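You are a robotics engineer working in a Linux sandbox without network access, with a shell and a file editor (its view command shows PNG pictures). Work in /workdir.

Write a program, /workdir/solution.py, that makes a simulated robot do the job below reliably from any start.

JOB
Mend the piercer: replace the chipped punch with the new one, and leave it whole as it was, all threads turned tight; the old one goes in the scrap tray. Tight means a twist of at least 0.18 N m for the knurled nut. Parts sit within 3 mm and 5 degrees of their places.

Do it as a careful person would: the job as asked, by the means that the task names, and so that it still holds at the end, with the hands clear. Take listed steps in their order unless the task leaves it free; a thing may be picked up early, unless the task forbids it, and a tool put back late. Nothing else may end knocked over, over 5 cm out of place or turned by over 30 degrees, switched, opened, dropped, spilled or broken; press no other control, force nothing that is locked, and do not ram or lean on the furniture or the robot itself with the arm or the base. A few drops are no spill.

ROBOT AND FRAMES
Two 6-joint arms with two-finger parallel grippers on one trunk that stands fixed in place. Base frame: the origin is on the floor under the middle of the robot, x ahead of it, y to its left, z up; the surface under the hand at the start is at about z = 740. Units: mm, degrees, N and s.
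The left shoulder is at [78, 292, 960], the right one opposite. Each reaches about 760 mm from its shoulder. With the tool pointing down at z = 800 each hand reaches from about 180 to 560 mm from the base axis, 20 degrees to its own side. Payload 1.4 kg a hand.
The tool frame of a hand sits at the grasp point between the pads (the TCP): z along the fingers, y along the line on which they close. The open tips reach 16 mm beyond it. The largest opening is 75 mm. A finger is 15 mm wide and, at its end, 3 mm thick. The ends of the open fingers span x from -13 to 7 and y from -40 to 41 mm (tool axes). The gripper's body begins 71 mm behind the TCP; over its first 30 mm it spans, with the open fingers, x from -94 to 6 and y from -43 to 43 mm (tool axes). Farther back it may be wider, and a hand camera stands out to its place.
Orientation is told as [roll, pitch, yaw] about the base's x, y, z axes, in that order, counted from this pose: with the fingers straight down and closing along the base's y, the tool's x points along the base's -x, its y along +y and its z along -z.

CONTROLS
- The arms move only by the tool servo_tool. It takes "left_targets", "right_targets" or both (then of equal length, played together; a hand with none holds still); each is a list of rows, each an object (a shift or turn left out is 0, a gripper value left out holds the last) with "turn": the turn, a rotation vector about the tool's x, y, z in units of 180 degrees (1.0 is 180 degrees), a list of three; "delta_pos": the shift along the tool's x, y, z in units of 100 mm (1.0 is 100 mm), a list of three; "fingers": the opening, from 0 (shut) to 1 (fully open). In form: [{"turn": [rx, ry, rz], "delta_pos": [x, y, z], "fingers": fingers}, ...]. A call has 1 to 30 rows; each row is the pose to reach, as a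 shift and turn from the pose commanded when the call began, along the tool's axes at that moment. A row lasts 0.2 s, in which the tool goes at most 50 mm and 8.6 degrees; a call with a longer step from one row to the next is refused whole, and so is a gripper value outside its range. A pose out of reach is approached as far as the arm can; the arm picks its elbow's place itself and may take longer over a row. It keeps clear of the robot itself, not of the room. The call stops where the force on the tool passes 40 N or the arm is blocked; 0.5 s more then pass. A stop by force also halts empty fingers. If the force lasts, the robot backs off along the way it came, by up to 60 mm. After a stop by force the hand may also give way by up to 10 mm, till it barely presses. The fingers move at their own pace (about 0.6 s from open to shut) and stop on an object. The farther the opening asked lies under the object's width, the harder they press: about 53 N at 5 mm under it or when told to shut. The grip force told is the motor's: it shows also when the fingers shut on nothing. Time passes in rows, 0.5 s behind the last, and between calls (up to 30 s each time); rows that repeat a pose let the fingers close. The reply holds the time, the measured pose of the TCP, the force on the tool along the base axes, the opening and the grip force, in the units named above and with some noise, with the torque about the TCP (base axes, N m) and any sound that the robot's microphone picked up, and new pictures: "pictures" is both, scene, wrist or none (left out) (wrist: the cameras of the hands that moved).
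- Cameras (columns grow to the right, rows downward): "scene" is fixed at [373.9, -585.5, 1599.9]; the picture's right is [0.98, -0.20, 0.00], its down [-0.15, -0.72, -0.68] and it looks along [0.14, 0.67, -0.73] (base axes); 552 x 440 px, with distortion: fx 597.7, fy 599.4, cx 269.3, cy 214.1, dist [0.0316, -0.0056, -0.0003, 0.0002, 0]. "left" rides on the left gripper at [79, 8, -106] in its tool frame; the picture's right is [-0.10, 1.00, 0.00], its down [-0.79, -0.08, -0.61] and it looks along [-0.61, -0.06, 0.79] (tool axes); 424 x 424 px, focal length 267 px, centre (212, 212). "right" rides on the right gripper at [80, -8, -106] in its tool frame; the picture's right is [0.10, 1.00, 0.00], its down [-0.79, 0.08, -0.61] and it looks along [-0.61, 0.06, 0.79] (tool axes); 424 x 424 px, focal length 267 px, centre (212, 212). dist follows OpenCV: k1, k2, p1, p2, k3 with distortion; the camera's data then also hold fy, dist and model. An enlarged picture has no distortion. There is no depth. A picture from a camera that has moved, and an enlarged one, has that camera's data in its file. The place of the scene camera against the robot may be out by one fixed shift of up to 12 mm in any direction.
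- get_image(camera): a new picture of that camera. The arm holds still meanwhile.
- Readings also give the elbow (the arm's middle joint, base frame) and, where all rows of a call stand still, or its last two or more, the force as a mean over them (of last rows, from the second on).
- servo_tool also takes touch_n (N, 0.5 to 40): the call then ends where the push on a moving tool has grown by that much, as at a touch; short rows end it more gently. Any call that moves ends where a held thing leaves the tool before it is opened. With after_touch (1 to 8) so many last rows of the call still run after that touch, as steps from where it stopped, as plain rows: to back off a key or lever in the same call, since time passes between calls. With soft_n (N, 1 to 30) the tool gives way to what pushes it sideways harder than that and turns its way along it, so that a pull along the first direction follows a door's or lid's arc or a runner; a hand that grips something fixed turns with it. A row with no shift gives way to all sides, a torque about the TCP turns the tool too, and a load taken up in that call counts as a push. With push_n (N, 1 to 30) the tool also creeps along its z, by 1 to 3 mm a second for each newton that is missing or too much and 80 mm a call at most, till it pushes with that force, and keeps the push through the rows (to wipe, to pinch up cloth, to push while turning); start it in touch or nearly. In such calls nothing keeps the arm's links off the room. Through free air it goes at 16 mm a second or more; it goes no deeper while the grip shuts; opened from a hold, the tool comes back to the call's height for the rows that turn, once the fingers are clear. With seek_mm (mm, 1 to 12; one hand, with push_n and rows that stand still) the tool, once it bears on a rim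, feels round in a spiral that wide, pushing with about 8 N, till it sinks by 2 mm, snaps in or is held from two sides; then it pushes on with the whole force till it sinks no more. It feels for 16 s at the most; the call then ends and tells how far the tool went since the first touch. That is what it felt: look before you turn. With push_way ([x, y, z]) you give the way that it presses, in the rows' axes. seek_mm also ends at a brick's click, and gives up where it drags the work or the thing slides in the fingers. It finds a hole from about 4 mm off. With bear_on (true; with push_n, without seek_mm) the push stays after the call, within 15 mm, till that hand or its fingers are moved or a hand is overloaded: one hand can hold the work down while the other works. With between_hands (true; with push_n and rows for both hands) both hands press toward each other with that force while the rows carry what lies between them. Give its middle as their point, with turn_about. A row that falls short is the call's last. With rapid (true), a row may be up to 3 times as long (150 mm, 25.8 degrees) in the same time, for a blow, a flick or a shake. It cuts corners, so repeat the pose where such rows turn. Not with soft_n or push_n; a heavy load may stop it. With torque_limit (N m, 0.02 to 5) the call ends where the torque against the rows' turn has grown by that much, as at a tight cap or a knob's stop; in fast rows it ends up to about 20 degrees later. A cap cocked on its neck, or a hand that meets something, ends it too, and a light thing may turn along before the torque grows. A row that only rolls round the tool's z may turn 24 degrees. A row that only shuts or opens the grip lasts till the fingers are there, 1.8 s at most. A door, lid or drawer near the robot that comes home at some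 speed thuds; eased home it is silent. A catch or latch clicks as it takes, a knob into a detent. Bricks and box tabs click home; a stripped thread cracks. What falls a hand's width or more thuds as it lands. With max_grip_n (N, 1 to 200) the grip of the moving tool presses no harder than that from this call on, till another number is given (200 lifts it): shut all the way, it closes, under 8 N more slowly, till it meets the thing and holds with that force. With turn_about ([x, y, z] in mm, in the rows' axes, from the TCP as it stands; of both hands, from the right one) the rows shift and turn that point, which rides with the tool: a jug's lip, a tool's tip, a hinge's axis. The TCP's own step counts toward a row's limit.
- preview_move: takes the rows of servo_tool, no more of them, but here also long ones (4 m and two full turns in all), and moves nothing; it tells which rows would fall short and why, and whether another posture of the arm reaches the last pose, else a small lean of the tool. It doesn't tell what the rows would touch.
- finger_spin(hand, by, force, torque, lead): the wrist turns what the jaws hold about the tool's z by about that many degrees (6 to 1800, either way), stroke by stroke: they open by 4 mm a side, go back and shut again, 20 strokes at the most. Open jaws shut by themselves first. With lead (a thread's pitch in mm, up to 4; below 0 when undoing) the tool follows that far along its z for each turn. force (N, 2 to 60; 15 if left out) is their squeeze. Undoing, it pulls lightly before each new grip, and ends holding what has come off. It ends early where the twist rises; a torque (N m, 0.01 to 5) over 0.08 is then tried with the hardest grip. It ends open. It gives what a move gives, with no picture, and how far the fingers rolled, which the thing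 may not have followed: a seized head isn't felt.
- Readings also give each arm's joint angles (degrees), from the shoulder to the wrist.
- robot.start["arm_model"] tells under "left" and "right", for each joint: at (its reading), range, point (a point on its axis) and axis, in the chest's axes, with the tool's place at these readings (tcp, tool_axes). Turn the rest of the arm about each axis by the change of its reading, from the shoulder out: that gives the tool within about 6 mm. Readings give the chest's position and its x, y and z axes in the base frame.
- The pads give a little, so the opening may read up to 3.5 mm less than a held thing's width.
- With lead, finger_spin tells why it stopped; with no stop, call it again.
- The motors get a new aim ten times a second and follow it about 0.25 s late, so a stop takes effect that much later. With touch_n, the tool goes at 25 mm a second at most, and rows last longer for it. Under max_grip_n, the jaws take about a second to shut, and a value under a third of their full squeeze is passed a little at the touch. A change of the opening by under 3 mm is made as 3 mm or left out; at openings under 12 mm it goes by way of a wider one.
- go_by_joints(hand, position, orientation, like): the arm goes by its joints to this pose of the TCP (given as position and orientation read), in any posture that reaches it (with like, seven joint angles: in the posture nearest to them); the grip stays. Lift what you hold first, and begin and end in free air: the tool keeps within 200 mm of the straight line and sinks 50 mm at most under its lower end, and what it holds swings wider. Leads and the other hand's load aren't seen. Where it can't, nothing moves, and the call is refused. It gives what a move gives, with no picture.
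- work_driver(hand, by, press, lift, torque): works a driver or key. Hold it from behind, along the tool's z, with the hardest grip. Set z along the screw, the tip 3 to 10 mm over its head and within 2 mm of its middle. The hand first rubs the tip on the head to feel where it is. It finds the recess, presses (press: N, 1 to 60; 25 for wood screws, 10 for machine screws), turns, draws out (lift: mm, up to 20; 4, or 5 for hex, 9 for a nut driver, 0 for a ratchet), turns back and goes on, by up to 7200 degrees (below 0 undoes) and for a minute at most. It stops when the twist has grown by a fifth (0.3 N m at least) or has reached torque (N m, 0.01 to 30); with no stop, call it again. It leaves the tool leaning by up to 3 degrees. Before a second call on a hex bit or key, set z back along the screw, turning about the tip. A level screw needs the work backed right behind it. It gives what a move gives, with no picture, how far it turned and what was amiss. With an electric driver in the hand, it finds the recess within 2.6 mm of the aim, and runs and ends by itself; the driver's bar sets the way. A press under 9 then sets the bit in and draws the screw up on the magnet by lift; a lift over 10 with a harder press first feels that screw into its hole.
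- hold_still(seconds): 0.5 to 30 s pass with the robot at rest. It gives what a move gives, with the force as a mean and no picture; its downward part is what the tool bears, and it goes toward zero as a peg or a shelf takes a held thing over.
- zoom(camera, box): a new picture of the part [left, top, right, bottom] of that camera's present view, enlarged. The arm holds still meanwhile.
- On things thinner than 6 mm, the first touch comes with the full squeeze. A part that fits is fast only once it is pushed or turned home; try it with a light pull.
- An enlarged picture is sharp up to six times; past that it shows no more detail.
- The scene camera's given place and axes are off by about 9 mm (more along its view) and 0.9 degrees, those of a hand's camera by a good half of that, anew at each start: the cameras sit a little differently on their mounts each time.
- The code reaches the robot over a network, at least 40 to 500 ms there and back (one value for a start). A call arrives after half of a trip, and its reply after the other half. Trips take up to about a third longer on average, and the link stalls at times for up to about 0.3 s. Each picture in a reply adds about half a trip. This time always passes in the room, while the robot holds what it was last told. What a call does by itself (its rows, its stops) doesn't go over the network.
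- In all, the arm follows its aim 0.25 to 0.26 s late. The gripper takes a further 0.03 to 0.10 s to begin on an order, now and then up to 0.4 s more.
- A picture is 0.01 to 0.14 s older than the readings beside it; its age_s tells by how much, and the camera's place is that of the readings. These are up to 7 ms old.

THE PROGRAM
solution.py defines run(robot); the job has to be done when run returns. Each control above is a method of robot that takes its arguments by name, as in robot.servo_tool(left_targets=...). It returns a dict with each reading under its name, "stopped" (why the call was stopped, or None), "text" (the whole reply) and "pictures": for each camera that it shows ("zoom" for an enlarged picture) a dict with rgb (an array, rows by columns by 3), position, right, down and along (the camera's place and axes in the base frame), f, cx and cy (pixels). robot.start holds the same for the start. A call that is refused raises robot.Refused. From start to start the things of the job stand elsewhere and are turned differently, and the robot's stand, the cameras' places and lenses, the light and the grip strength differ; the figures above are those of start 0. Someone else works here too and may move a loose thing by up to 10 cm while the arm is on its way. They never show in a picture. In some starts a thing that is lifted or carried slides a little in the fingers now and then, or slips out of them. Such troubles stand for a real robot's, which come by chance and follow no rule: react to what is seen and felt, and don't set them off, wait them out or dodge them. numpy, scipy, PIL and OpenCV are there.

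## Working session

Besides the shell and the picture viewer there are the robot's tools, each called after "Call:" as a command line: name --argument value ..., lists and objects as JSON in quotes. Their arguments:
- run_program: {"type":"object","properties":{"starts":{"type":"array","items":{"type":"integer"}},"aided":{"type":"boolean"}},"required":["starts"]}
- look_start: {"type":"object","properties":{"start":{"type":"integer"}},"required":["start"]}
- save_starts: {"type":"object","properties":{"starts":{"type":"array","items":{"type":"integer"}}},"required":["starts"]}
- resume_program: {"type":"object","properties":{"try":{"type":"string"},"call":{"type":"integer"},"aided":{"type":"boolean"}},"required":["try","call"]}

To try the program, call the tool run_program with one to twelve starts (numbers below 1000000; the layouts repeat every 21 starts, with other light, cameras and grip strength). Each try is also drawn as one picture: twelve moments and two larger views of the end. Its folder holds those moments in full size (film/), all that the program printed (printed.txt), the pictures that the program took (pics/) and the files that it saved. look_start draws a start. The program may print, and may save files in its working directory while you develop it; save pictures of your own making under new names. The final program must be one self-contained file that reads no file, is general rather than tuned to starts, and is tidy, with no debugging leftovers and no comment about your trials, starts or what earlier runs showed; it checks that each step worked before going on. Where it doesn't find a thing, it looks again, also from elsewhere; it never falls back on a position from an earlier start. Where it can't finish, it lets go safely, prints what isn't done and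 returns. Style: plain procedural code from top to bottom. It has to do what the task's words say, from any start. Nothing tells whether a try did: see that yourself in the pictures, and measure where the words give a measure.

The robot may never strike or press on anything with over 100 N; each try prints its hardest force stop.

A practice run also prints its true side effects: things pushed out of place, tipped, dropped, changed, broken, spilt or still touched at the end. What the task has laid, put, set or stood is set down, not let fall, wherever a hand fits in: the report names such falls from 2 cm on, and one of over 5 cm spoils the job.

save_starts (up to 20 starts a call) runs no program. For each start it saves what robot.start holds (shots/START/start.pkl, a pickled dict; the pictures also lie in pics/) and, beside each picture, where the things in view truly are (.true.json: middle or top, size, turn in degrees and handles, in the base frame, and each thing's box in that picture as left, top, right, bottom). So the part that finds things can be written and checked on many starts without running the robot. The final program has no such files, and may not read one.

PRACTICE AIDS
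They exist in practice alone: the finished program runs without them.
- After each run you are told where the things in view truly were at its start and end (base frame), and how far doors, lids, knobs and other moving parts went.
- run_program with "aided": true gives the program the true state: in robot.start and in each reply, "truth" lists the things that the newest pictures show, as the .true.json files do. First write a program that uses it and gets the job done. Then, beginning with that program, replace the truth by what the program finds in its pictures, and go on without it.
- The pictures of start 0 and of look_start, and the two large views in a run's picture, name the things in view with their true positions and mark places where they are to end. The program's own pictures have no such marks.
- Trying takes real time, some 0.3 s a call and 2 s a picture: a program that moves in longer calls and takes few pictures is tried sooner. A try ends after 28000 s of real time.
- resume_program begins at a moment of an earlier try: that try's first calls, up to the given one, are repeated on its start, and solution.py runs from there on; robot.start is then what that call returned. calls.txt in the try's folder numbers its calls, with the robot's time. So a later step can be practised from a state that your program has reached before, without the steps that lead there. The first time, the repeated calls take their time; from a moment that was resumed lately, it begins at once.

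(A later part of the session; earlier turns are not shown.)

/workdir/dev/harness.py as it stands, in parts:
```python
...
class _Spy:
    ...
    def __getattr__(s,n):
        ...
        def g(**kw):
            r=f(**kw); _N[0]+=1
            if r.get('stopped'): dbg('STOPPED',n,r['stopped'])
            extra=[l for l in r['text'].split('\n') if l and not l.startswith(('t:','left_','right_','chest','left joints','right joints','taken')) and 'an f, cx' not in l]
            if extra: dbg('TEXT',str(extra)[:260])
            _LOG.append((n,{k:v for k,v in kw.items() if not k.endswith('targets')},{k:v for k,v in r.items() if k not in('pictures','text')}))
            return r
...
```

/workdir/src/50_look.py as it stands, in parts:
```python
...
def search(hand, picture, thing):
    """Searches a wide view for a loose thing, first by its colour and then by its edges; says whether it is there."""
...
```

Call:
run_program --starts '[0,2,6,7,9,12,13,15,16,18,19,20]'

```text
start 0: the program ran to its end; ended at 910 s after 362 calls; force stops 0; side effects: none; picture: runs/022_start0/film.png
truly, at the start (base frame, mm): thin punch middle [501.0, 106.0, 792.0], turned -90.0 degrees; thin punch middle [501.0, 34.0, 792.0], turned -90.0 degrees; new punch middle [608.0, -174.0, 780.0], turned -130.0 degrees; retainer plate middle [501.0, 70.0, 777.0], turned -90.0 degrees; knurled nut middle [501.0, 154.0, 790.0], turned -90.0 degrees; knurled nut middle [501.0, -14.0, 790.0], turned -90.0 degrees; chipped punch middle [501.0, 70.0, 792.0], turned -90.0 degrees; scrap tray top [531.0, 275.0, 756.0], turned 90.0 degrees; repair board middle [481.0, 70.0, 746.0], turned -90.0 degrees; punch holder middle [501.0, 70.0, 775.0], turned -90.0 degrees;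 scrap tray middle [531.0, 275.0, 764.0], turned -90.0 degrees; punch stand middle [541.0, -130.0, 758.0], turned -90.0 degrees
truly, at the end (base frame, mm): thin punch middle [500.0, 106.0, 792.0], turned -90.0 degrees; thin punch middle [500.0, 34.0, 792.0], turned -90.0 degrees; new punch middle [608.0, -174.0, 780.0], turned -130.0 degrees; retainer plate middle [396.0, 67.0, 757.0], turned -90.0 degrees; knurled nut middle [397.0, 231.0, 759.0], turned 0.0 degrees; knurled nut middle [394.0, -92.0, 759.0], turned -105.0 degrees; chipped punch middle [647.0, -185.0, 750.0], turned -175.0 degrees; punch stand middle [541.0, -130.0, 758.0], turned -90.0 degrees; punch holder middle [501.0, 70.0, 775.0], turned -90.0 degrees; repair board middle [481.0, 70.0, 746.0], turned -90.0 degrees; scrap tray middle [531.0, 275.0, 764.0], turned -90.0 degrees; folded work shirt middle [490.0, 596.0, 769.0], turned -89.0 degrees; folded work shirt middle [507.0, 601.0, 749.0], turned -91.0 degrees
EXC <run_path>.Stuck: the chipped punch is not to be found

start 2: the program ran to its end; ended at 1817 s after 795 calls; force stops 0; side effects: none; picture: runs/022_start2/film.png
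truly, at the start (base frame, mm): thin punch middle [501.0, -44.0, 792.0], turned -90.0 degrees; thin punch middle [501.0, -116.0, 792.0], turned -90.0 degrees; new punch middle [590.0, -308.0, 780.0], turned 93.0 degrees; retainer plate middle [501.0, -80.0, 777.0], turned -90.0 degrees; knurled nut middle [501.0, 4.0, 790.0], turned -90.0 degrees; knurled nut middle [501.0, -164.0, 790.0], turned -90.0 degrees; chipped punch middle [501.0, -80.0, 792.0], turned -90.0 degrees; scrap tray top [531.0, 125.0, 756.0], turned 90.0 degrees; punch holder middle [501.0, -80.0, 775.0], turned -90.0 degrees; repair board middle [481.0, -80.0, 746.0], turned -90.0 degrees; punch stand middle [541.0, -280.0, 758.0], turned -90.0 degrees; scrap tray middle [531.0, 125.0, 764.0], turned -90.0 degrees
truly, at the end (base frame, mm): thin punch middle [500.0, -43.0, 792.0], turned -90.0 degrees; thin punch middle [500.0, -115.0, 792.0], turned -90.0 degrees; new punch middle [500.0, -79.0, 792.0], turned 152.0 degrees; retainer plate middle [500.0, -79.0, 777.0], turned -90.0 degrees; knurled nut middle [499.0, 5.0, 790.0], turned -123.0 degrees; knurled nut middle [500.0, -163.0, 790.0], turned 163.0 degrees; chipped punch middle [530.0, 130.0, 784.0], turned -134.0 degrees; scrap tray top [531.0, 125.0, 756.0], turned 90.0 degrees; folded work shirt middle [490.0, 446.0, 769.0], turned -89.0 degrees; scrap tray middle [531.0, 125.0, 764.0], turned -90.0 degrees; punch stand middle [541.0, -280.0, 758.0], turned -90.0 degrees; folded work shirt middle [507.0, 451.0, 749.0], turned -91.0 degrees; repair board middle [481.0, -80.0, 746.0], turned -90.0 degrees; punch holder middle [500.0, -79.0, 775.0], turned -90.0 degrees
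DONE t=1817 calls=795

start 6: the program ran to its end; ended at 1231 s after 526 calls; force stops 0; side effects: none; picture: runs/022_start6/film.png
truly, at the start (base frame, mm): thin punch middle [501.0, 56.0, 792.0], turned -90.0 degrees; thin punch middle [501.0, -16.0, 792.0], turned -90.0 degrees; new punch middle [606.0, -191.0, 780.0], turned 136.0 degrees; retainer plate middle [501.0, 20.0, 777.0], turned -90.0 degrees; knurled nut middle [501.0, 104.0, 790.0], turned -90.0 degrees; knurled nut middle [501.0, -64.0, 790.0], turned -90.0 degrees; chipped punch middle [501.0, 20.0, 792.0], turned -90.0 degrees; scrap tray top [531.0, 225.0, 756.0], turned 90.0 degrees; punch stand middle [541.0, -180.0, 758.0], turned -90.0 degrees; repair board middle [481.0, 20.0, 746.0], turned -90.0 degrees; punch holder middle [501.0, 20.0, 775.0], turned -90.0 degrees; scrap tray middle [531.0, 225.0, 764.0], turned -90.0 degrees
truly, at the end (base frame, mm): thin punch middle [500.0, 56.0, 792.0], turned -90.0 degrees; thin punch middle [500.0, -17.0, 792.0], turned -90.0 degrees; new punch middle [606.0, -191.0, 780.0], turned 136.0 degrees; retainer plate middle [397.0, 22.0, 757.0], turned -90.0 degrees; knurled nut middle [396.0, -140.0, 759.0], turned -6.0 degrees; chipped punch middle [544.0, 231.0, 784.0], turned -30.0 degrees; scrap tray top [531.0, 225.0, 756.0], turned 90.0 degrees; punch stand middle [541.0, -180.0, 758.0], turned -90.0 degrees; punch holder middle [501.0, 20.0, 775.0], turned -90.0 degrees; repair board middle [481.0, 20.0, 746.0], turned -90.0 degrees; blue work shirt middle [838.0, -387.0, 788.0], its own corners (two of the hem, then the upper outer ends) [[744.0, -396.0, 748.0], [848.0, -368.0, 746.0], [758.0, -516.0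, 756.0], [769.0, -327.0, 745.0]], the middle of its top edge [949.0, -419.0, 748.0], 12% lying open; scrap tray middle [531.0, 225.0, 764.0], turned -90.0 degrees; laundry basket middle [846.0, -410.0, 785.0], turned -90.0 degrees; folded work shirt middle [489.0, 546.0, 769.0], turned -89.0 degrees; folded work shirt middle [506.0, 551.0, 749.0], turned -91.0 degrees; repair leaflet middle [817.0, 138.0, 873.0], turned -92.0 degrees
EXC <run_path>.Stuck: the new punch could not be brought to its place

start 7: the program ran to its end; ended at 1010 s after 439 calls; force stops 0; side effects: none; picture: runs/022_start7/film.png
truly, at the start (base frame, mm): thin punch middle [501.0, 56.0, 792.0], turned -90.0 degrees; thin punch middle [501.0, -16.0, 792.0], turned -90.0 degrees; new punch middle [619.0, -153.0, 780.0], turned 146.0 degrees; retainer plate middle [501.0, 20.0, 777.0], turned -90.0 degrees; knurled nut middle [501.0, 104.0, 790.0], turned -90.0 degrees; knurled nut middle [501.0, -64.0, 790.0], turned -90.0 degrees; chipped punch middle [501.0, 20.0, 792.0], turned -90.0 degrees; scrap tray top [531.0, 225.0, 756.0], turned 90.0 degrees; repair board middle [481.0, 20.0, 746.0], turned -90.0 degrees; punch holder middle [501.0, 20.0, 775.0], turned -90.0 degrees; scrap tray middle [531.0, 225.0, 764.0], turned -90.0 degrees; punch stand middle [541.0, -180.0, 758.0], turned -90.0 degrees
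truly, at the end (base frame, mm): thin punch middle [500.0, 56.0, 792.0], turned -90.0 degrees; new punch middle [619.0, -153.0, 780.0], turned 146.0 degrees; retainer plate middle [397.0, 20.0, 757.0], turned -90.0 degrees; knurled nut middle [395.0, 181.0, 759.0], turned 0.0 degrees; knurled nut middle [397.0, -140.0, 759.0], turned 3.0 degrees; chipped punch middle [549.0, 235.0, 784.0], turned -30.0 degrees; scrap tray top [531.0, 225.0, 756.0], turned 90.0 degrees; punch stand middle [541.0, -180.0, 758.0], turned -90.0 degrees; punch holder middle [500.0, 20.0, 775.0], turned -90.0 degrees; repair board middle [481.0, 20.0, 746.0], turned -90.0 degrees; repair leaflet middle [781.0, 91.0, 873.0], turned -82.0 degrees; blue work shirt middle [838.0, -387.0, 788.0], its own corners (two of the hem, then the upper outer ends) [[744.0, -396.0, 748.0], [848.0, -368.0, 746.0], [757.0, -516.0, 756.0], [769.0, -328.0, 745.0]], the middle of its top edge [948.0, -420.0, 748.0], 12% lying open; scrap tray middle [531.0, 225.0, 764.0], turned -90.0 degrees; folded work shirt middle [490.0, 546.0, 769.0], turned -89.0 degrees; laundry basket middle [846.0, -410.0, 785.0], turned -90.0 degrees; folded work shirt middle [507.0, 551.0, 749.0], turned -91.0 degrees
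EXC <run_path>.Stuck: the new punch could not be brought to its place

start 9: the program ran to its end; ended at 1838 s after 856 calls; force stops 0; side effects: none; picture: runs/022_start9/film.png
truly, at the start (base frame, mm): thin punch middle [501.0, 106.0, 792.0], turned -90.0 degrees; thin punch middle [501.0, 34.0, 792.0], turned -90.0 degrees; new punch middle [539.0, -167.0, 780.0], turned 91.0 degrees; retainer plate middle [501.0, 70.0, 777.0], turned -90.0 degrees; knurled nut middle [501.0, 154.0, 790.0], turned -90.0 degrees; knurled nut middle [501.0, -14.0, 790.0], turned -90.0 degrees; chipped punch middle [501.0, 70.0, 792.0], turned -90.0 degrees; scrap tray top [531.0, 275.0, 756.0], turned 90.0 degrees; scrap tray middle [531.0, 275.0, 764.0], turned -90.0 degrees; punch holder middle [501.0, 70.0, 775.0], turned -90.0 degrees; repair board middle [481.0, 70.0, 746.0], turned -90.0 degrees; punch stand middle [541.0, -130.0, 758.0], turned -90.0 degrees; folded work shirt middle [490.0, 596.0, 769.0], turned -89.0 degrees
truly, at the end (base frame, mm): thin punch middle [500.0, 106.0, 792.0], turned -90.0 degrees; thin punch middle [499.0, 34.0, 792.0], turned -90.0 degrees; new punch middle [499.0, 70.0, 792.0], turned 150.0 degrees; retainer plate middle [500.0, 71.0, 777.0], turned -91.0 degrees; knurled nut middle [500.0, 154.0, 790.0], turned -15.0 degrees; knurled nut middle [499.0, -14.0, 790.0], turned -101.0 degrees; chipped punch middle [532.0, 277.0, 784.0], turned -30.0 degrees; scrap tray top [531.0, 275.0, 756.0], turned 90.0 degrees; folded work shirt middle [490.0, 596.0, 769.0], turned -89.0 degrees; scrap tray middle [531.0, 275.0, 764.0], turned -90.0 degrees; punch stand middle [541.0, -130.0, 758.0], turned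 -90.0 degrees; folded work shirt middle [507.0, 601.0, 749.0], turned -91.0 degrees; repair board middle [481.0, 70.0, 746.0], turned -90.0 degrees; punch holder middle [500.0, 70.0, 775.0], turned -90.0 degrees
DONE t=1838 calls=856

start 12: the program ran to its end; ended at 2003 s after 874 calls; force stops 0; side effects: none; picture: runs/022_start12/film.png
truly, at the start (base frame, mm): thin punch middle [501.0, 156.0, 792.0], turned -90.0 degrees; thin punch middle [501.0, 84.0, 792.0], turned -90.0 degrees; new punch middle [614.0, -100.0, 780.0], turned 5.0 degrees; retainer plate middle [501.0, 120.0, 777.0], turned -90.0 degrees; knurled nut middle [501.0, 204.0, 790.0], turned -90.0 degrees; knurled nut middle [501.0, 36.0, 790.0], turned -90.0 degrees; chipped punch middle [501.0, 120.0, 792.0], turned -90.0 degrees; scrap tray top [531.0, 325.0, 756.0], turned 90.0 degrees; punch holder middle [501.0, 120.0, 775.0], turned -90.0 degrees; repair board middle [481.0, 120.0, 746.0], turned -90.0 degrees; scrap tray middle [531.0, 325.0, 764.0], turned -90.0 degrees; punch stand middle [541.0, -80.0, 758.0], turned -90.0 degrees
truly, at the end (base frame, mm): thin punch middle [501.0, 155.0, 792.0], turned -90.0 degrees; thin punch middle [501.0, 83.0, 792.0], turned -90.0 degrees; new punch middle [502.0, 119.0, 792.0], turned 64.0 degrees; retainer plate middle [501.0, 119.0, 777.0], turned -91.0 degrees; knurled nut middle [501.0, 204.0, 790.0], turned -11.0 degrees; knurled nut middle [501.0, 36.0, 790.0], turned -40.0 degrees; chipped punch middle [531.0, 326.0, 784.0], turned -31.0 degrees; scrap tray top [531.0, 325.0, 756.0], turned 90.0 degrees; scrap tray middle [531.0, 325.0, 764.0], turned -90.0 degrees; folded work shirt middle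 [490.0, 646.0, 769.0], turned -89.0 degrees; punch stand middle [541.0, -80.0, 758.0], turned -90.0 degrees; folded work shirt middle [507.0, 651.0, 749.0], turned -91.0 degrees; repair board middle [481.0, 120.0, 746.0], turned -90.0 degrees; punch holder middle [501.0, 120.0, 775.0], turned -90.0 degrees
DONE t=2003 calls=874

start 13: the program ran to its end; ended at 2020 s after 916 calls; force stops 0; side effects: none; picture: runs/022_start13/film.png
truly, at the start (base frame, mm): thin punch middle [501.0, 56.0, 792.0], turned -90.0 degrees; thin punch middle [501.0, -16.0, 792.0], turned -90.0 degrees; new punch middle [593.0, -215.0, 780.0], turned 113.0 degrees; retainer plate middle [501.0, 20.0, 777.0], turned -90.0 degrees; knurled nut middle [501.0, 104.0, 790.0], turned -90.0 degrees; knurled nut middle [501.0, -64.0, 790.0], turned -90.0 degrees; chipped punch middle [501.0, 20.0, 792.0], turned -90.0 degrees; scrap tray top [531.0, 225.0, 756.0], turned 90.0 degrees; repair board middle [481.0, 20.0, 746.0], turned -90.0 degrees; punch stand middle [541.0, -180.0, 758.0], turned -90.0 degrees; punch holder middle [501.0, 20.0, 775.0], turned -90.0 degrees; folded work shirt middle [489.0, 546.0, 769.0], turned -89.0 degrees; folded work shirt middle [506.0, 551.0, 749.0], turned -91.0 degrees
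truly, at the end (base frame, mm): thin punch middle [502.0, 55.0, 792.0], turned -88.0 degrees; thin punch middle [502.0, -17.0, 792.0], turned -89.0 degrees; new punch middle [502.0, 19.0, 792.0], turned 99.0 degrees; retainer plate middle [502.0, 19.0, 777.0], turned -89.0 degrees; knurled nut middle [501.0, 103.0, 790.0], turned -30.0 degrees; knurled nut middle [503.0, -65.0, 790.0], turned -150.0 degrees; chipped punch middle [534.0, 227.0, 784.0], turned -73.0 degrees; scrap tray top [531.0, 225.0, 756.0], turned 90.0 degrees; scrap tray middle [531.0, 225.0, 764.0], turned -90.0 degrees; punch stand middle [541.0, -180.0, 758.0], turned -90.0 degrees; folded work shirt middle [489.0, 546.0, 769.0], turned -89.0 degrees; folded work shirt middle [506.0, 551.0, 749.0], turned -91.0 degrees; repair board middle [481.0, 20.0, 746.0], turned -90.0 degrees; punch holder middle [502.0, 19.0, 775.0], turned -89.0 degrees
DONE t=2020 calls=916

start 15: the program ran to its end; ended at 1729 s after 803 calls; force stops 0; side effects: none; picture: runs/022_start15/film.png
truly, at the start (base frame, mm): thin punch middle [501.0, 56.0, 792.0], turned -90.0 degrees; thin punch middle [501.0, -16.0, 792.0], turned -90.0 degrees; new punch middle [455.0, -179.0, 780.0], turned 80.0 degrees; retainer plate middle [501.0, 20.0, 777.0], turned -90.0 degrees; knurled nut middle [501.0, 104.0, 790.0], turned -90.0 degrees; knurled nut middle [501.0, -64.0, 790.0], turned -90.0 degrees; chipped punch middle [501.0, 20.0, 792.0], turned -90.0 degrees; scrap tray top [531.0, 225.0, 756.0], turned 90.0 degrees; punch holder middle [501.0, 20.0, 775.0], turned -90.0 degrees; repair board middle [481.0, 20.0, 746.0], turned -90.0 degrees; scrap tray middle [531.0, 225.0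, 764.0], turned -90.0 degrees; punch stand middle [541.0, -180.0, 758.0], turned -90.0 degrees
truly, at the end (base frame, mm): thin punch middle [501.0, 56.0, 792.0], turned -90.0 degrees; thin punch middle [501.0, -16.0, 792.0], turned -90.0 degrees; new punch middle [501.0, 20.0, 792.0], turned 124.0 degrees; retainer plate middle [500.0, 20.0, 777.0], turned -90.0 degrees; knurled nut middle [501.0, 104.0, 790.0], turned -30.0 degrees; knurled nut middle [501.0, -64.0, 790.0], turned -11.0 degrees; chipped punch middle [536.0, 227.0, 784.0], turned -45.0 degrees; scrap tray top [531.0, 225.0, 756.0], turned 90.0 degrees; scrap tray middle [531.0, 225.0, 764.0], turned -90.0 degrees; folded work shirt middle [490.0, 546.0, 769.0], turned -89.0 degrees; punch stand middle [541.0, -180.0, 758.0], turned -90.0 degrees; folded work shirt middle [507.0, 551.0, 749.0], turned -91.0 degrees; repair board middle [481.0, 20.0, 746.0], turned -90.0 degrees; punch holder middle [501.0, 20.0, 775.0], turned -90.0 degrees
DONE t=1729 calls=803

start 16: the program ran to its end; ended at 1981 s after 839 calls; force stops 0; side effects: none; picture: runs/022_start16/film.png
truly, at the start (base frame, mm): thin punch middle [501.0, 106.0, 792.0], turned -90.0 degrees; thin punch middle [501.0, 34.0, 792.0], turned -90.0 degrees; new punch middle [602.0, -138.0, 780.0], turned -84.0 degrees; retainer plate middle [501.0, 70.0, 777.0], turned -90.0 degrees; knurled nut middle [501.0, 154.0, 790.0], turned -90.0 degrees; knurled nut middle [501.0, -14.0, 790.0], turned -90.0 degrees; chipped punch middle [501.0, 70.0, 792.0], turned -90.0 degrees; scrap tray top [531.0, 275.0, 756.0], turned 90.0 degrees; scrap tray middle [531.0, 275.0, 764.0], turned -90.0 degrees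; punch holder middle [501.0, 70.0, 775.0], turned -90.0 degrees; repair board middle [481.0, 70.0, 746.0], turned -90.0 degrees
truly, at the end (base frame, mm): thin punch middle [500.0, 106.0, 792.0], turned -90.0 degrees; thin punch middle [500.0, 34.0, 792.0], turned -89.0 degrees; new punch middle [500.0, 70.0, 792.0], turned -25.0 degrees; retainer plate middle [501.0, 69.0, 777.0], turned -90.0 degrees; knurled nut middle [500.0, 154.0, 790.0], turned -16.0 degrees; knurled nut middle [501.0, -14.0, 790.0], turned -66.0 degrees; chipped punch middle [530.0, 278.0, 784.0], turned -31.0 degrees; scrap tray top [531.0, 275.0, 756.0], turned 90.0 degrees; scrap tray middle [531.0, 275.0, 764.0], turned -90.0 degrees; punch stand middle [541.0, -130.0, 758.0], turned -90.0 degrees; folded work shirt middle [490.0, 596.0, 769.0], turned -89.0 degrees; folded work shirt middle [507.0, 601.0, 749.0], turned -91.0 degrees; repair board middle [481.0, 70.0, 746.0], turned -90.0 degrees; punch holder middle [501.0, 70.0, 775.0], turned -90.0 degrees
DONE t=1981 calls=839

start 18: the program ran to its end; ended at 1624 s after 731 calls; force stops 0; side effects: none; picture: runs/022_start18/film.png
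truly, at the start (base frame, mm): thin punch middle [501.0, 56.0, 792.0], turned -90.0 degrees; thin punch middle [501.0, -16.0, 792.0], turned -90.0 degrees; new punch middle [471.0, -131.0, 780.0], turned 101.0 degrees; retainer plate middle [501.0, 20.0, 777.0], turned -90.0 degrees; knurled nut middle [501.0, 104.0, 790.0], turned -90.0 degrees; knurled nut middle [501.0, -64.0, 790.0], turned -90.0 degrees; chipped punch middle [501.0, 20.0, 792.0], turned -90.0 degrees; scrap tray top [618.0, 8.0, 756.0], turned 14.0 degrees; punch holder middle [501.0, 20.0, 775.0], turned -90.0 degrees; repair board middle [481.0, 20.0, 746.0], turned -90.0 degrees; punch stand middle [541.0, -180.0, 758.0], turned -90.0 degrees; scrap tray middle [618.0, 8.0, 764.0], turned -166.0 degrees; folded work shirt middle [489.0, 546.0, 769.0], turned -89.0 degrees; folded work shirt middle [506.0, 551.0, 749.0], turned -91.0 degrees
truly, at the end (base frame, mm): thin punch middle [500.0, 56.0, 792.0], turned -90.0 degrees; thin punch middle [500.0, -16.0, 792.0], turned -90.0 degrees; new punch middle [500.0, 20.0, 792.0], turned 131.0 degrees; retainer plate middle [500.0, 19.0, 777.0], turned -90.0 degrees; knurled nut middle [500.0, 104.0, 790.0], turned -10.0 degrees; knurled nut middle [500.0, -64.0, 790.0], turned -10.0 degrees; chipped punch middle [617.0, 10.0, 784.0], turned -59.0 degrees; scrap tray top [618.0, 8.0, 756.0], turned 14.0 degrees; punch stand middle [541.0, -180.0, 758.0], turned -90.0 degrees; folded work shirt middle [489.0, 546.0, 769.0], turned -89.0 degrees; folded work shirt middle [506.0, 551.0, 749.0], turned -91.0 degrees; repair board middle [481.0, 20.0, 746.0], turned -90.0 degrees; punch holder middle [500.0, 20.0, 775.0], turned -90.0 degrees
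DONE t=1624 calls=731

start 19: the program ran to its end; ended at 2063 s after 931 calls; force stops 0; side effects: none; picture: runs/022_start19/film.png
truly, at the start (base frame, mm): thin punch middle [551.0, 156.0, 792.0], turned -90.0 degrees; thin punch middle [551.0, 84.0, 792.0], turned -90.0 degrees; new punch middle [553.0, -67.0, 780.0], turned 47.0 degrees; retainer plate middle [551.0, 120.0, 777.0], turned -90.0 degrees; knurled nut middle [551.0, 204.0, 790.0], turned -90.0 degrees; knurled nut middle [551.0, 36.0, 790.0], turned -90.0 degrees; chipped punch middle [551.0, 120.0, 792.0], turned -90.0 degrees; scrap tray top [581.0, 325.0, 756.0], turned 90.0 degrees; repair board middle [531.0, 120.0, 746.0], turned -90.0 degrees; punch holder middle [551.0, 120.0, 775.0], turned -90.0 degrees; punch stand middle [591.0, -80.0, 758.0], turned -90.0 degrees; scrap tray middle [581.0, 325.0, 764.0], turned -90.0 degrees
truly, at the end (base frame, mm): thin punch middle [550.0, 156.0, 792.0], turned -90.0 degrees; thin punch middle [549.0, 84.0, 792.0], turned -90.0 degrees; new punch middle [550.0, 120.0, 792.0], turned -12.0 degrees; retainer plate middle [549.0, 120.0, 777.0], turned -90.0 degrees; knurled nut middle [550.0, 204.0, 790.0], turned -15.0 degrees; knurled nut middle [549.0, 36.0, 790.0], turned -117.0 degrees; chipped punch middle [583.0, 322.0, 784.0], turned -32.0 degrees; scrap tray top [581.0, 325.0, 756.0], turned 90.0 degrees; scrap tray middle [581.0, 325.0, 764.0], turned -90.0 degrees; folded work shirt middle [539.0, 646.0, 769.0], turned -89.0 degrees; punch stand middle [591.0, -80.0, 758.0], turned -90.0 degrees; folded work shirt middle [556.0, 651.0, 749.0], turned -91.0 degrees; repair board middle [531.0,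 120.0, 746.0], turned -90.0 degrees; punch holder middle [550.0, 120.0, 775.0], turned -90.0 degrees
DONE t=2063 calls=931

start 20: the program ran to its end; ended at 1649 s after 710 calls; force stops 0; side effects: none; picture: runs/022_start20/film.png
truly, at the start (base frame, mm): thin punch middle [501.0, 56.0, 792.0], turned -90.0 degrees; thin punch middle [501.0, -16.0, 792.0], turned -90.0 degrees; new punch middle [474.0, -197.0, 780.0], turned -170.0 degrees; retainer plate middle [501.0, 20.0, 777.0], turned -90.0 degrees; knurled nut middle [501.0, 104.0, 790.0], turned -90.0 degrees; knurled nut middle [501.0, -64.0, 790.0], turned -90.0 degrees; chipped punch middle [501.0, 20.0, 792.0], turned -90.0 degrees; scrap tray top [531.0, 225.0, 756.0], turned 90.0 degrees; repair board middle [481.0, 20.0, 746.0], turned -90.0 degrees; punch holder middle [501.0, 20.0, 775.0], turned -90.0 degrees; scrap tray middle [531.0, 225.0, 764.0], turned -90.0 degrees
truly, at the end (base frame, mm): thin punch middle [501.0, 56.0, 792.0], turned -90.0 degrees; thin punch middle [500.0, -16.0, 792.0], turned -90.0 degrees; new punch middle [501.0, 20.0, 792.0], turned -125.0 degrees; retainer plate middle [501.0, 19.0, 777.0], turned -91.0 degrees; knurled nut middle [501.0, 104.0, 790.0], turned -32.0 degrees; knurled nut middle [500.0, -64.0, 790.0], turned -15.0 degrees; chipped punch middle [533.0, 227.0, 784.0], turned -44.0 degrees; scrap tray top [531.0, 225.0, 756.0], turned 90.0 degrees; scrap tray middle [531.0, 225.0, 764.0], turned -90.0 degrees; punch stand middle [541.0, -180.0, 758.0], turned -90.0 degrees; folded work shirt middle [490.0, 546.0, 769.0], turned -89.0 degrees; folded work shirt middle [507.0, 551.0, 749.0], turned -91.0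 degrees; repair board middle [481.0, 20.0, 746.0], turned -90.0 degrees; punch holder middle [500.0, 20.0, 775.0], turned -90.0 degrees
DONE t=1649 calls=710
```

```bash
cd /workdir; cp solution.py dev/solution_022.py; grep -v "^\[.*\]    " runs/022_start0/log.txt | sed -n '6,30p' | cut -c1-220; echo; grep -v "^\[.*\]    " runs/022_start6/log.txt | grep -A14 "put chipped" | cut -c1-200;  echo; grep -v "^\[.*\]    " runs/022_start7/log.txt | grep -A10 "put chipped" | cut -c1-200
```

```text
[20 t42 w70] strokes right 15 -45 115 [37, 37]
[157 t405 w523] off after 13 36.651633961822284
[166 t425 w549] set down [-0.88  0.13 -2.18] [-1.7, -1.2, 8.7]
[171 t433 w557] put right nut board [-104.95 -161.03   -3.18]
[171 t433 w560] strokes left 10 -108 72 [72, 72]
[286 t752 w914] off after 12 37.10142340535471
[295 t773 w937] set down [ 0.35 -0.4  -1.99] [-0.9, 0.9, 8.8]
[300 t780 w944] put left nut board [-102.95  160.51   -2.55]
[300 t780 w944] plan plate on_the_strip 0.52 left tilt 25 yaw -90
[319 t823 w981] set down [ 0.53 -0.78 -0.95] [-0.5, 1.4, 2.9]
[324 t830 w989] put plate board [-105.29   -2.      0.18]
[324 t830 w996] plan chipped punch in_the_tray 0.69 left tilt 20 yaw -60
[335 t852 w1015] STOPPED servo_tool stopped in row 10 (left hand): the held thing left the tool; the commanded pose is now the measured one
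[335 t852 w1015] TEXT ['stopped in row 10 (left hand): the held thing left the tool; the commanded pose is now the measured one']
[336 t859 w1018] LOST chipped punch
[340 t864 w1023] on seat? chipped punch 0.38 [-0.23 -0.09 11.92]
[340 t864 w1024] search chipped punch 0 None
[343 t869 w1028] on seat? chipped punch 0.42 [ 0.08 -0.14 12.57]
[343 t869 w1028] search chipped punch 0 None
[346 t875 w1032] on seat? chipped punch 0.42 [-0.11  0.17 11.74]
[346 t875 w1032] search chipped punch 0 None
[349 t881 w1036] on seat? chipped punch 0.4 [ 0.35  0.28 12.44]
[349 t881 w1036] search chipped punch 0 None
[352 t887 w1042] on seat? chipped punch 0.23 [ 0.11  0.24 12.34]
[352 t887 w1042] search chipped punch 0 None

[384 t926 w1079] put chipped punch board [ 44.56 218.22   2.09]
[384 t926 w1083] plan new punch on_the_holder 0.59 right tilt 25 yaw 15
[397 t958 w1101] MISSED new punch
[401 t966 w1107] search new punch 0.6237765812431396 [ 104.6  -211.61    0.08]
[401 t966 w1110] plan new punch on_the_holder 0.6 right tilt 25 yaw 15
[410 t986 w1121] MISSED new punch
[414 t994 w1127] search new punch 0.5922826433688371 [ 104.44 -211.55    0.4 ]
[414 t994 w1130] plan new punch on_the_holder 0.6 right tilt 25 yaw 15
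[429 t1028 w1151] MISSED new punch
[433 t1035 w1156] search new punch 0.5979061319829476 [ 104.74 -211.51    0.17]
[433 t1035 w1160] plan new punch on_the_holder 0.6 right tilt 25 yaw 15
[448 t1070 w1181] MISSED new punch
[452 t1078 w1187] search new punch 0.6115447375966492 [ 104.64 -211.5    -0.05]
[452 t1078 w1190] plan new punch on_the_holder 0.6 right tilt 25 yaw 15
[461 t1096 w1201] MISSED new punch

[300 t721 w942] put chipped punch board [ 48.09 219.86   1.33]
[300 t721 w946] plan new punch on_the_holder 0.56 right tilt 30 yaw 15
[310 t744 w958] MISSED new punch
[314 t752 w963] search new punch 0.6441339591676603 [ 117.53 -173.14   -0.75]
[314 t752 w970] plan new punch on_the_holder 0.56 right tilt 30 yaw 15
[326 t778 w984] MISSED new punch
[330 t786 w989] search new punch 0.6507099859592655 [ 117.39 -173.22   -0.63]
[330 t786 w994] plan new punch on_the_holder 0.56 right tilt 30 yaw 15
[342 t812 w1008] MISSED new punch
[346 t819 w1013] search new punch 0.6552567735234225 [ 117.33 -173.15   -0.44]
[346 t819 w1023] plan new punch on_the_holder 0.56 right tilt 30 yaw 15
```

```bash
cd /workdir && for s in 2 9 12 13 15 16 18 19 20; do echo "== $s"; grep -E "stroke |MISSED|LOST|STOPPED|TEXT|tight" runs/022_start$s/log.txt | sed -E 's/^\[([0-9]+) [^]]*\]/\1/; s/F \[.*//; s/ +/ /g; s/stroke //' | cut -c1-130; done | head -150
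```

```text
== 2
363 MISSED new punch
391 new punch 4 lag [0.73 0.84 1.45] off [0.85 2.5 4.11] 
396 new punch -12 lag [0.74 0.57 3.55] off [ 0.11 -0.3 -6.55] 
424 plate 4 lag [-1.33 -0.94 -0.74] off [-1.33 -0.94 3.26] 
425 plate -12 lag [ 2.08 0.59 11.48] off [ 2.08 0.59 -0.52] 
431 plate -12 lag [0.12 0.12 0.76] off [ 0.12 0.12 -11.24] 
476 left nut 4 lag [0.49 0.41 1.31] off [1.51 0.04 3.94] 
481 left nut -12 lag [-0.35 -0.98 10.21] off [ 0.11 -1.19 -4.2 ] 
619 tight 30.287332895805193 [-0.01 0.1 0.1 0.02 0.09 0.19 0.32 0.33 0.36]
660 right nut 4 lag [ 0.07 -0.44 1.63] off [-0.29 0.01 6.2 ] 
665 right nut -12 lag [0.7 0.16 2.01] off [ 0.87 -0.11 -9.85] 
791 tight 30.33303915521769 [-0.02 0.16 0.11 0.24 0.28 0.4 0.47]
== 9
403 new punch 4 lag [-0.77 0.1 -0.43] off [-1.01 -1.31 4.63] 
408 new punch -12 lag [0.29 1.08 3.63] off [ 0.41 1.51 -8.34] 
437 plate 4 lag [0.78 0.71 0.89] off [0.78 0.71 4.89] 
438 plate -12 lag [ 1.38 -1.81 10.97] off [ 1.38 -1.81 -1.03] 
444 plate -12 lag [ 0.94 -1. 11.25] off [ 0.94 -1. -0.75] 
450 plate -12 lag [-0.34 0.57 1.89] off [ -0.25 -0.43 -10.11] 
477 left nut 4 lag [-0.51 0.18 1.48] off [ 0.16 -0.02 5.37] 
482 left nut -12 lag [ 1.45 -0.07 0.73] off [ 1.38 -0.09 -10.9 ] 
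604 tight 28.62889546760404 [-0.13 0.13 0.18 0.28 0.48]
632 right nut 4 lag [1.46 0.44 2.04] off [1.62 0.6 5.58] 
637 right nut -12 lag [-0.19 -0.14 2.5 ] off [ 0.48 -0.06 -9.68] 
852 tight 29.888423839122254 [-0.05 0.24 0.4 0.41 0.5 ]
== 12
306 STOPPED servo_tool stopped in row 13 (left hand): the held thing left the tool; the commanded pose is now the measured one
306 TEXT ['stopped in row 13 (left hand): the held thing left the tool; the commanded pose is now the measured one']
306 LOST left nut
414 MISSED new punch
439 new punch 4 lag [-0.25 0.92 1.53] off [-0.69 0.46 4.77] 
444 new punch -12 lag [ 5.01 3.12 11.15] off [ 5.12 2.81 -0.2 ] 
449 new punch 4 lag [-2.03 -2.26 -1.06] off [-2.08 -2.06 1.88] 
454 new punch -12 lag [0.24 1.17 3.49] off [-0.27 -0.08 -8.2 ] 
483 plate 4 lag [-0.85 -0.13 0.56] off [-0.85 -0.13 4.56] 
484 plate -12 lag [ 1.38 -0.92 10.88] off [ 1.38 -0.92 -1.12] 
490 plate -12 lag [-0.73 0.74 0.74] off [ -0.73 0.74 -11.26] 
533 left nut 4 lag [-0.13 -0.95 0.54] off [-0.73 -1.52 5.46] 
538 left nut -12 lag [0.86 0.06 1.33] off [ 1.01 -0.13 -10.49] 
667 tight 29.05435218823864 [-0.04 0.24 0.23 0.16 0.22 0.48]
691 right nut 4 lag [ 0.04 -0.49 0.16] off [1.44 1.88 3.83] 
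696 right nut -12 lag [-0.08 0.23 2.69] off [-0.59 0.59 -9.07] 
870 tight 30.60281406407175 [0.02 0.38 0.4 0.48]
== 13
116 MISSED right nut
118 STOPPED servo_tool stopped in row 16 (right hand): the arm was blocked; the commanded pose is now the measured one
118 TEXT ['stops so far: 1', 'stopped in row 16 (right hand): the arm was blocked; the commanded pose is now the measured one']
119 TEXT ['stops so far: 1']
121 TEXT ['stops so far: 1']
122 TEXT ['stops so far: 1']
123 TEXT ['stops so far: 1']
125 TEXT ['stops so far: 1']
126 TEXT ['stops so far: 1']
128 TEXT ['stops so far: 1']
129 TEXT ['stops so far: 1']
131 TEXT ['stops so far: 1']
132 TEXT ['stops so far: 1']
133 TEXT ['stops so far: 1']
134 TEXT ['stops so far: 1']
135 TEXT ['stops so far: 1']
137 TEXT ['stops so far: 1']
138 TEXT ['stops so far: 1']
139 TEXT ['stops so far: 1']
140 TEXT ['stops so far: 1']
141 TEXT ['stops so far: 1']
143 TEXT ['stops so far: 1']
144 TEXT ['stops so far: 1']
145 TEXT ['stops so far: 1']
146 TEXT ['stops so far: 1']
147 TEXT ['stops so far: 1']
149 TEXT ['stops so far: 1']
150 TEXT ['stops so far: 1']
151 TEXT ['stops so far: 1']
152 TEXT ['stops so far: 1']
153 TEXT ['stops so far: 1']
155 TEXT ['stops so far: 1']
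156 TEXT ['stops so far: 1']
157 TEXT ['stops so far: 1']
158 TEXT ['stops so far: 1']
159 TEXT ['stops so far: 1']
161 TEXT ['stops so far: 1']
162 TEXT ['stops so far: 1']
163 TEXT ['stops so far: 1']
164 TEXT ['stops so far: 1']
165 TEXT ['stops so far: 1']
167 TEXT ['stops so far: 1']
168 TEXT ['stops so far: 1']
169 TEXT ['stops so far: 1']
170 TEXT ['stops so far: 1']
171 TEXT ['stops so far: 1']
173 TEXT ['stops so far: 1']
174 TEXT ['stops so far: 1']
175 TEXT ['stops so far: 1']
176 TEXT ['stops so far: 1']
177 TEXT ['stops so far: 1']
179 TEXT ['stops so far: 1']
180 TEXT ['stops so far: 1']
181 TEXT ['stops so far: 1']
182 TEXT ['stops so far: 1']
183 TEXT ['stops so far: 1']
185 TEXT ['stops so far: 1']
186 TEXT ['stops so far: 1']
187 TEXT ['stops so far: 1']
188 TEXT ['stops so far: 1']
189 TEXT ['stops so far: 1']
191 TEXT ['stops so far: 1']
192 TEXT ['stops so far: 1']
193 TEXT ['stops so far: 1']
194 TEXT ['stops so far: 1']
195 TEXT ['stops so far: 1']
197 TEXT ['stops so far: 1']
198 TEXT ['stops so far: 1']
199 TEXT ['stops so far: 1']
200 TEXT ['stops so far: 1']
201 TEXT ['stops so far: 1']
203 TEXT ['stops so far: 1']
204 TEXT ['stops so far: 1']
205 TEXT ['stops so far: 1']
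206 TEXT ['stops so far: 1']
207 TEXT ['stops so far: 1']
208 TEXT ['stops so far: 1']
210 TEXT ['stops so far: 1']
211 TEXT ['stops so far: 1']
212 TEXT ['stops so far: 1']
213 TEXT ['stops so far: 1']
214 TEXT ['stops so far: 1']
215 TEXT ['stops so far: 1']
217 TEXT ['stops so far: 1']
218 TEXT ['stops so far: 1']
219 TEXT ['stops so far: 1']
220 TEXT ['stops so far: 1']
221 TEXT ['stops so far: 1']
222 TEXT ['stops so far: 1']
224 TEXT ['stops so far: 1']
225 TEXT ['stops so far: 1']
226 TEXT ['stops so far: 1']
227 TEXT ['stops so far: 1']
228 TEXT ['stops so far: 1']
229 TEXT ['stops so far: 1']
231 TEXT ['stops so far: 1']
232 TEXT ['stops so far: 1']
233 TEXT ['stops so far: 1']
234 TEXT ['stops so far: 1']
235 TEXT ['stops so far: 1']
236 TEXT ['stops so far: 1']
237 TEXT ['stops so far: 1']
239 TEXT ['stops so far: 1']
241 TEXT ['stops so far: 1']
242 TEXT ['stops so far: 1']
```

```bash
cd /workdir && sed -i "s/'right joints','taken'/'right joints','taken','stops so far','stopped in'/" dev/harness.py; cat > dev/ev.sh <<'E'
#!/bin/bash
# ev.sh RUN [pattern]: the odd events of each start of a run
P=${2:-"MISSED|LOST|STOPPED|TEXT|not tight|Stuck|Error|None"}
for d in /workdir/runs/$1_start*; do echo "== ${d##*start}: $(tail -1 $d/printed.txt | cut -c1-100)"; grep -v "stops so far\|'stopped in\|search.*None" $d/log.txt | grep -E "$P" | sed -E 's/^\[([0-9]+) [^]]*\]/\1/; s/; the commanded.*//; s/ +/ /g' | cut -c1-150 | head -${3:-6}; done
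E
chmod +x dev/ev.sh; dev/ev.sh 022; for s in 13 15 16 18 19 20; do echo "== $s $(grep -E "stroke " runs/022_start$s/log.txt | awk '{printf "%s ", ($6=="4"||$6=="-12")? $5 $6 : $6 $7}')"; grep tight runs/022_start$s/log.txt | cut -d']' -f2-; done
```

```text
== 0: EXC <run_path>.Stuck: the chipped punch is not to be found
335 STOPPED servo_tool stopped in row 10 (left hand): the held thing left the tool
336 LOST chipped punch
 hand = next((hand for hand in HANDS if now[hand]['held'] is thing), None) or take(thing, destination)
 raise Stuck('the %s is not to be found' % thing['name'])
<run_path>.Stuck: the chipped punch is not to be found
== 12: DONE t=2003 calls=874
20 stand None [ 30. -200. 0.] yaw -0 lean 0.0
306 STOPPED servo_tool stopped in row 13 (left hand): the held thing left the tool
306 LOST left nut
414 MISSED new punch
== 13: DONE t=2020 calls=916
20 stand None [ 30. -200. 0.] yaw -0 lean 0.0
116 MISSED right nut
118 STOPPED servo_tool stopped in row 16 (right hand): the arm was blocked
248 put right nut None [ -96.34 -152.39 -4.03]
441 STOPPED servo_tool stopped in row 7 (left hand): the held thing left the tool
443 LOST chipped punch
== 15: DONE t=1729 calls=803
20 stand None [ 30. -200. 0.] yaw -0 lean 0.0
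182 put right nut None [-105.5 -161.45 -4.09]
803 stand None [ 30. -200. 0.] yaw -0 lean 0.0
== 16: DONE t=1981 calls=839
20 stand None [ 30. -200. 0.] yaw -0 lean 0.0
129 put right nut None [-103.51 -159.07 -4.86]
334 STOPPED servo_tool stopped in row 12 (left hand): the held thing left the tool
334 LOST plate
345 MISSED plate
446 STOPPED servo_tool stopped in row 7 (left hand): the held thing left the tool
== 18: DONE t=1624 calls=731
404 MISSED left nut
== 19: DONE t=2063 calls=931
20 stand None [ 30. -200. 0.] yaw -0 lean 0.0
363 MISSED new punch
383 STOPPED servo_tool stopped in row 7 (left hand): the held thing left the tool
385 LOST new punch
401 MISSED new punch
419 MISSED new punch
== 2: DONE t=1817 calls=795
363 MISSED new punch
== 20: DONE t=1649 calls=710
20 stand None [ 30. -200. 0.] yaw -0 lean 0.0
== 6: EXC <run_path>.Stuck: the new punch could not be brought to its place
20 stand None [ 30. -200. 0.] yaw -0 lean 0.0
397 MISSED new punch
410 MISSED new punch
429 MISSED new punch
448 MISSED new punch
461 MISSED new punch
== 7: EXC <run_path>.Stuck: the new punch could not be brought to its place
20 stand None [ 30. -200. 0.] yaw -0 lean 0.0
310 MISSED new punch
326 MISSED new punch
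342 MISSED new punch
355 MISSED new punch
368 MISSED new punch
== 9: DONE t=1838 calls=856
== 13 punch4 punch-12 plate4 plate-12 nut4 nut-12 nut4 nut-12 
 tight 30.244594805914204 [-0.    0.28  0.32  0.18  0.16  0.27  0.4   0.54]
 tight 29.83472193268166 [-0.17  0.11  0.24  0.35  0.33  0.44]
== 15 punch4 punch-12 plate4 plate-12 nut4 nut-12 nut4 nut-12 
 tight 29.963999106977596 [-0.07  0.16  0.09  0.1   0.32  0.36  0.43  0.48]
 tight 30.91172518326846 [0.03 0.28 0.21 0.1  0.12 0.24 0.42 0.42 0.45]
== 16 punch4 punch-12 plate4 plate-12 nut4 nut-12 nut4 nut-12 nut-12 
 tight 29.788707961677332 [-0.    0.06  0.27  0.42  0.43  0.47]
 tight 29.83232156217646 [0.03 0.29 0.39 0.42 0.35]
== 18 punch4 punch-12 plate4 plate-12 plate4 plate-12 nut4 nut-12 nut4 nut-12 
 tight 30.268176209925258 [0.06 0.22 0.46]
 tight 31.34561967554491 [0.09 0.29 0.32 0.43 0.25 0.11 0.21 0.35]
== 19 punch4 punch-12 plate4 plate-12 nut4 nut-12 nut4 nut-12 
 tight 29.07580081560559 [-0.03  0.35  0.3   0.19  0.14  0.34  0.43]
 tight 30.76318276113743 [0.07 0.21 0.28 0.35 0.43 0.44]
== 20 punch4 punch-12 plate4 plate-12 nut4 nut-12 nut-12 nut4 nut-12 nut-12 
 tight 29.752276431670765 [0.02 0.43 0.32 0.36]
 tight 31.257634125248458 [-0.01  0.37  0.49]
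```

```bash
cd /workdir && awk -F'[][]' '$2>=326 && $2<=337' runs/022_start0/all.txt | grep -v "fit#" | cut -c1-170; sed -n '333,337p' runs/022_start0/calls.txt; echo; awk -F'[][]' '$2>=300 && $2<=325' runs/022_start12/all.txt | grep -v "fit#\|short" | cut -c1-150;  echo; awk -F'[][]' '$2>=384 && $2<=397' runs/022_start6/all.txt | grep -v "short" | cut -c1-130
```

```text
[327] confirm chipped punch 0.66 [ 0.1  -0.14 12.75]
[328] short [-0.05  0.06 -0.08  0.43  0.16  0.12] [-0.  0.  1. -1.  0.  0.] sag [ 0.06 -0.16 -0.21 -0.01  0.01  0.02] drag [0.19 1.   0.58 0.72 0.5  0.49] q3 68
[330] confirm chipped punch 0.64 [ 0.06 -0.2  12.91]
[330] close in [ 0.95 -1.   42.39] [-0.27 -0.27 -0.16]
[331] short [-0.19  0.    0.19 -0.06 -0.05 -0.01] [ 1.  1.  1. -1.  1.  1.] sag [-0.03 -0.16 -0.11 -0.04 -0.01  0.01] drag [0.17 1.   0.6  0.73 0.49 0.48] q3 73
[333] confirm chipped punch 0.57 [-0.03 -0.27 12.91]
[333] close in [1.48 0.7  0.82] [-0.02 -0.1   0.08]
[335] STOPPED servo_tool stopped in row 10 (left hand): the held thing left the tool; the commanded pose is now the measured one
[335] TEXT ['stopped in row 10 (left hand): the held thing left the tool; the commanded pose is now the measured one']
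[335] rose [ 2.4  -1.26 -1.57 -0.01 -0.02  0.  ]
[336] short [ 0.07 -0.05  0.92 -0.06  0.14  0.34] [-1.  0. -0.  0.  1.  1.] sag [-0.01 -0.16 -0.11 -0.04  0.03  0.11] drag [0.16 1.   0.6  0.73 0.5  0.52] q3 78
[336] LOST chipped punch
[337] agree [-0.8 -0.4 -0.7] [ 1.2  -2.58  3.  ]
333 850.4 s get_image
334 852.3 s servo_tool
335 855.0 s servo_tool
336 858.6 s servo_tool
337 859.7 s go_by_joints

[300] confirm left nut 0.58 [ 0.14 83.95 37.26]
[300] close in [ 0.28  0.34 -0.41] [ 0.05  0.01 -0.  ]
[303] pulled 12 37.26124151093062 12.165119664457848 24.4
[303] off after 12 37.26124151093062
[305] rose [ 0.07  0.72 -5.13  0.    0.    0.01]
[306] STOPPED servo_tool stopped in row 13 (left hand): the held thing left the tool; the commanded pose is now the measured one
[306] TEXT ['stopped in row 13 (left hand): the held thing left the tool; the commanded pose is now the measured one']
[306] LOST left nut
[307] agree [-0.3 -0.1 -0.2] [-0.3 -0.1 -0.2]
[310] confirm tray 0.79 [ 29.82 206.47  -0.41]
[310] on seat? left nut 0.1 [ 0.02 84.   33.34]
[310] search left nut 0.6494686569269836 [-97.07 166.46  -0.64]
[310] plan left nut on_the_strip 0.9 left tilt 10 yaw 0
[313] confirm left nut 0.66 [-96.18 165.67  -1.85]
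[316] confirm left nut 0.71 [-96.78 165.31  -0.44]
[316] close in [ 0.79  0.66 24.83] [-0.06  0.24  0.03]
[319] confirm left nut 0.58 [-100.74  165.87    2.7 ]
[319] close in [ 3.67 -0.73 -1.06] [-0.27  0.22  0.1 ]
[322] confirm left nut 0.68 [-100.57  165.56    3.95]
[322] close in [ 1.24 -0.79  2.54] [ 0.16 -0.23 -0.03]
[325] confirm left nut 0.65 [-101.36  165.59    4.74]
[325] close in [1.15 0.35 2.37] [-0.13  0.22  0.01]

[384]   fit#185 HOLDER sc 0.69 n 97 [ 5.6  0.7 -9.2 -0.4  0.  -0.2]
[384]   fit#186 OLD_PUNCH sc 0.48 n 102 [-0.9 -0.4  0.6  0.1 -0.1 -0. ]
[384] confirm chipped punch 0.48 [ 44.56 218.22   2.09]
[384] put chipped punch board [ 44.56 218.22   2.09]
[384] plan new punch on_the_holder 0.59 right tilt 25 yaw 15
[388]   fit#187 HOLDER sc 0.00 n 0 [0. 0. 0. 0. 0. 0.]
[388]   fit#188 NEW_PUNCH sc 0.51 n 167 [-4.3 -4.3 -2.2 -0.3 -0.2 -0. ]
[388] confirm new punch 0.51 [ 101.78 -217.74   -3.46]
[391]   fit#189 HOLDER sc 0.00 n 0 [0. 0. 0. 0. 0. 0.]
[391]   fit#190 NEW_PUNCH sc 0.46 n 167 [ 1.9 -2.9 -0.4 -0.6 -0.1 -0. ]
[391] confirm new punch 0.46 [ 104.37 -220.1    -3.91]
[391] close in [-2.84  1.85 47.9 ] [-0.02  0.15  0.14]
[394]   fit#191 HOLDER sc 0.00 n 0 [0. 0. 0. 0. 0. 0.]
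[394]   fit#192 NEW_PUNCH sc 0.39 n 167 [-0.8  2.9 -1.2  0.5 -0.  -0. ]
[394] confirm new punch 0.39 [ 102.81 -217.5    -5.08]
[394] close in [ 1.06 -1.94  2.67] [ 0.07 -0.14  0.34]
[397]   fit#193 HOLDER sc 0.00 n 0 [0. 0. 0. 0. 0. 0.]
[397]   fit#194 NEW_PUNCH sc 0.37 n 167 [-0.6 -0.1  0.5  0.3 -0.1 -0. ]
[397] confirm new punch 0.37 [ 102.27 -217.76   -4.55]
[397] MISSED new punch
```

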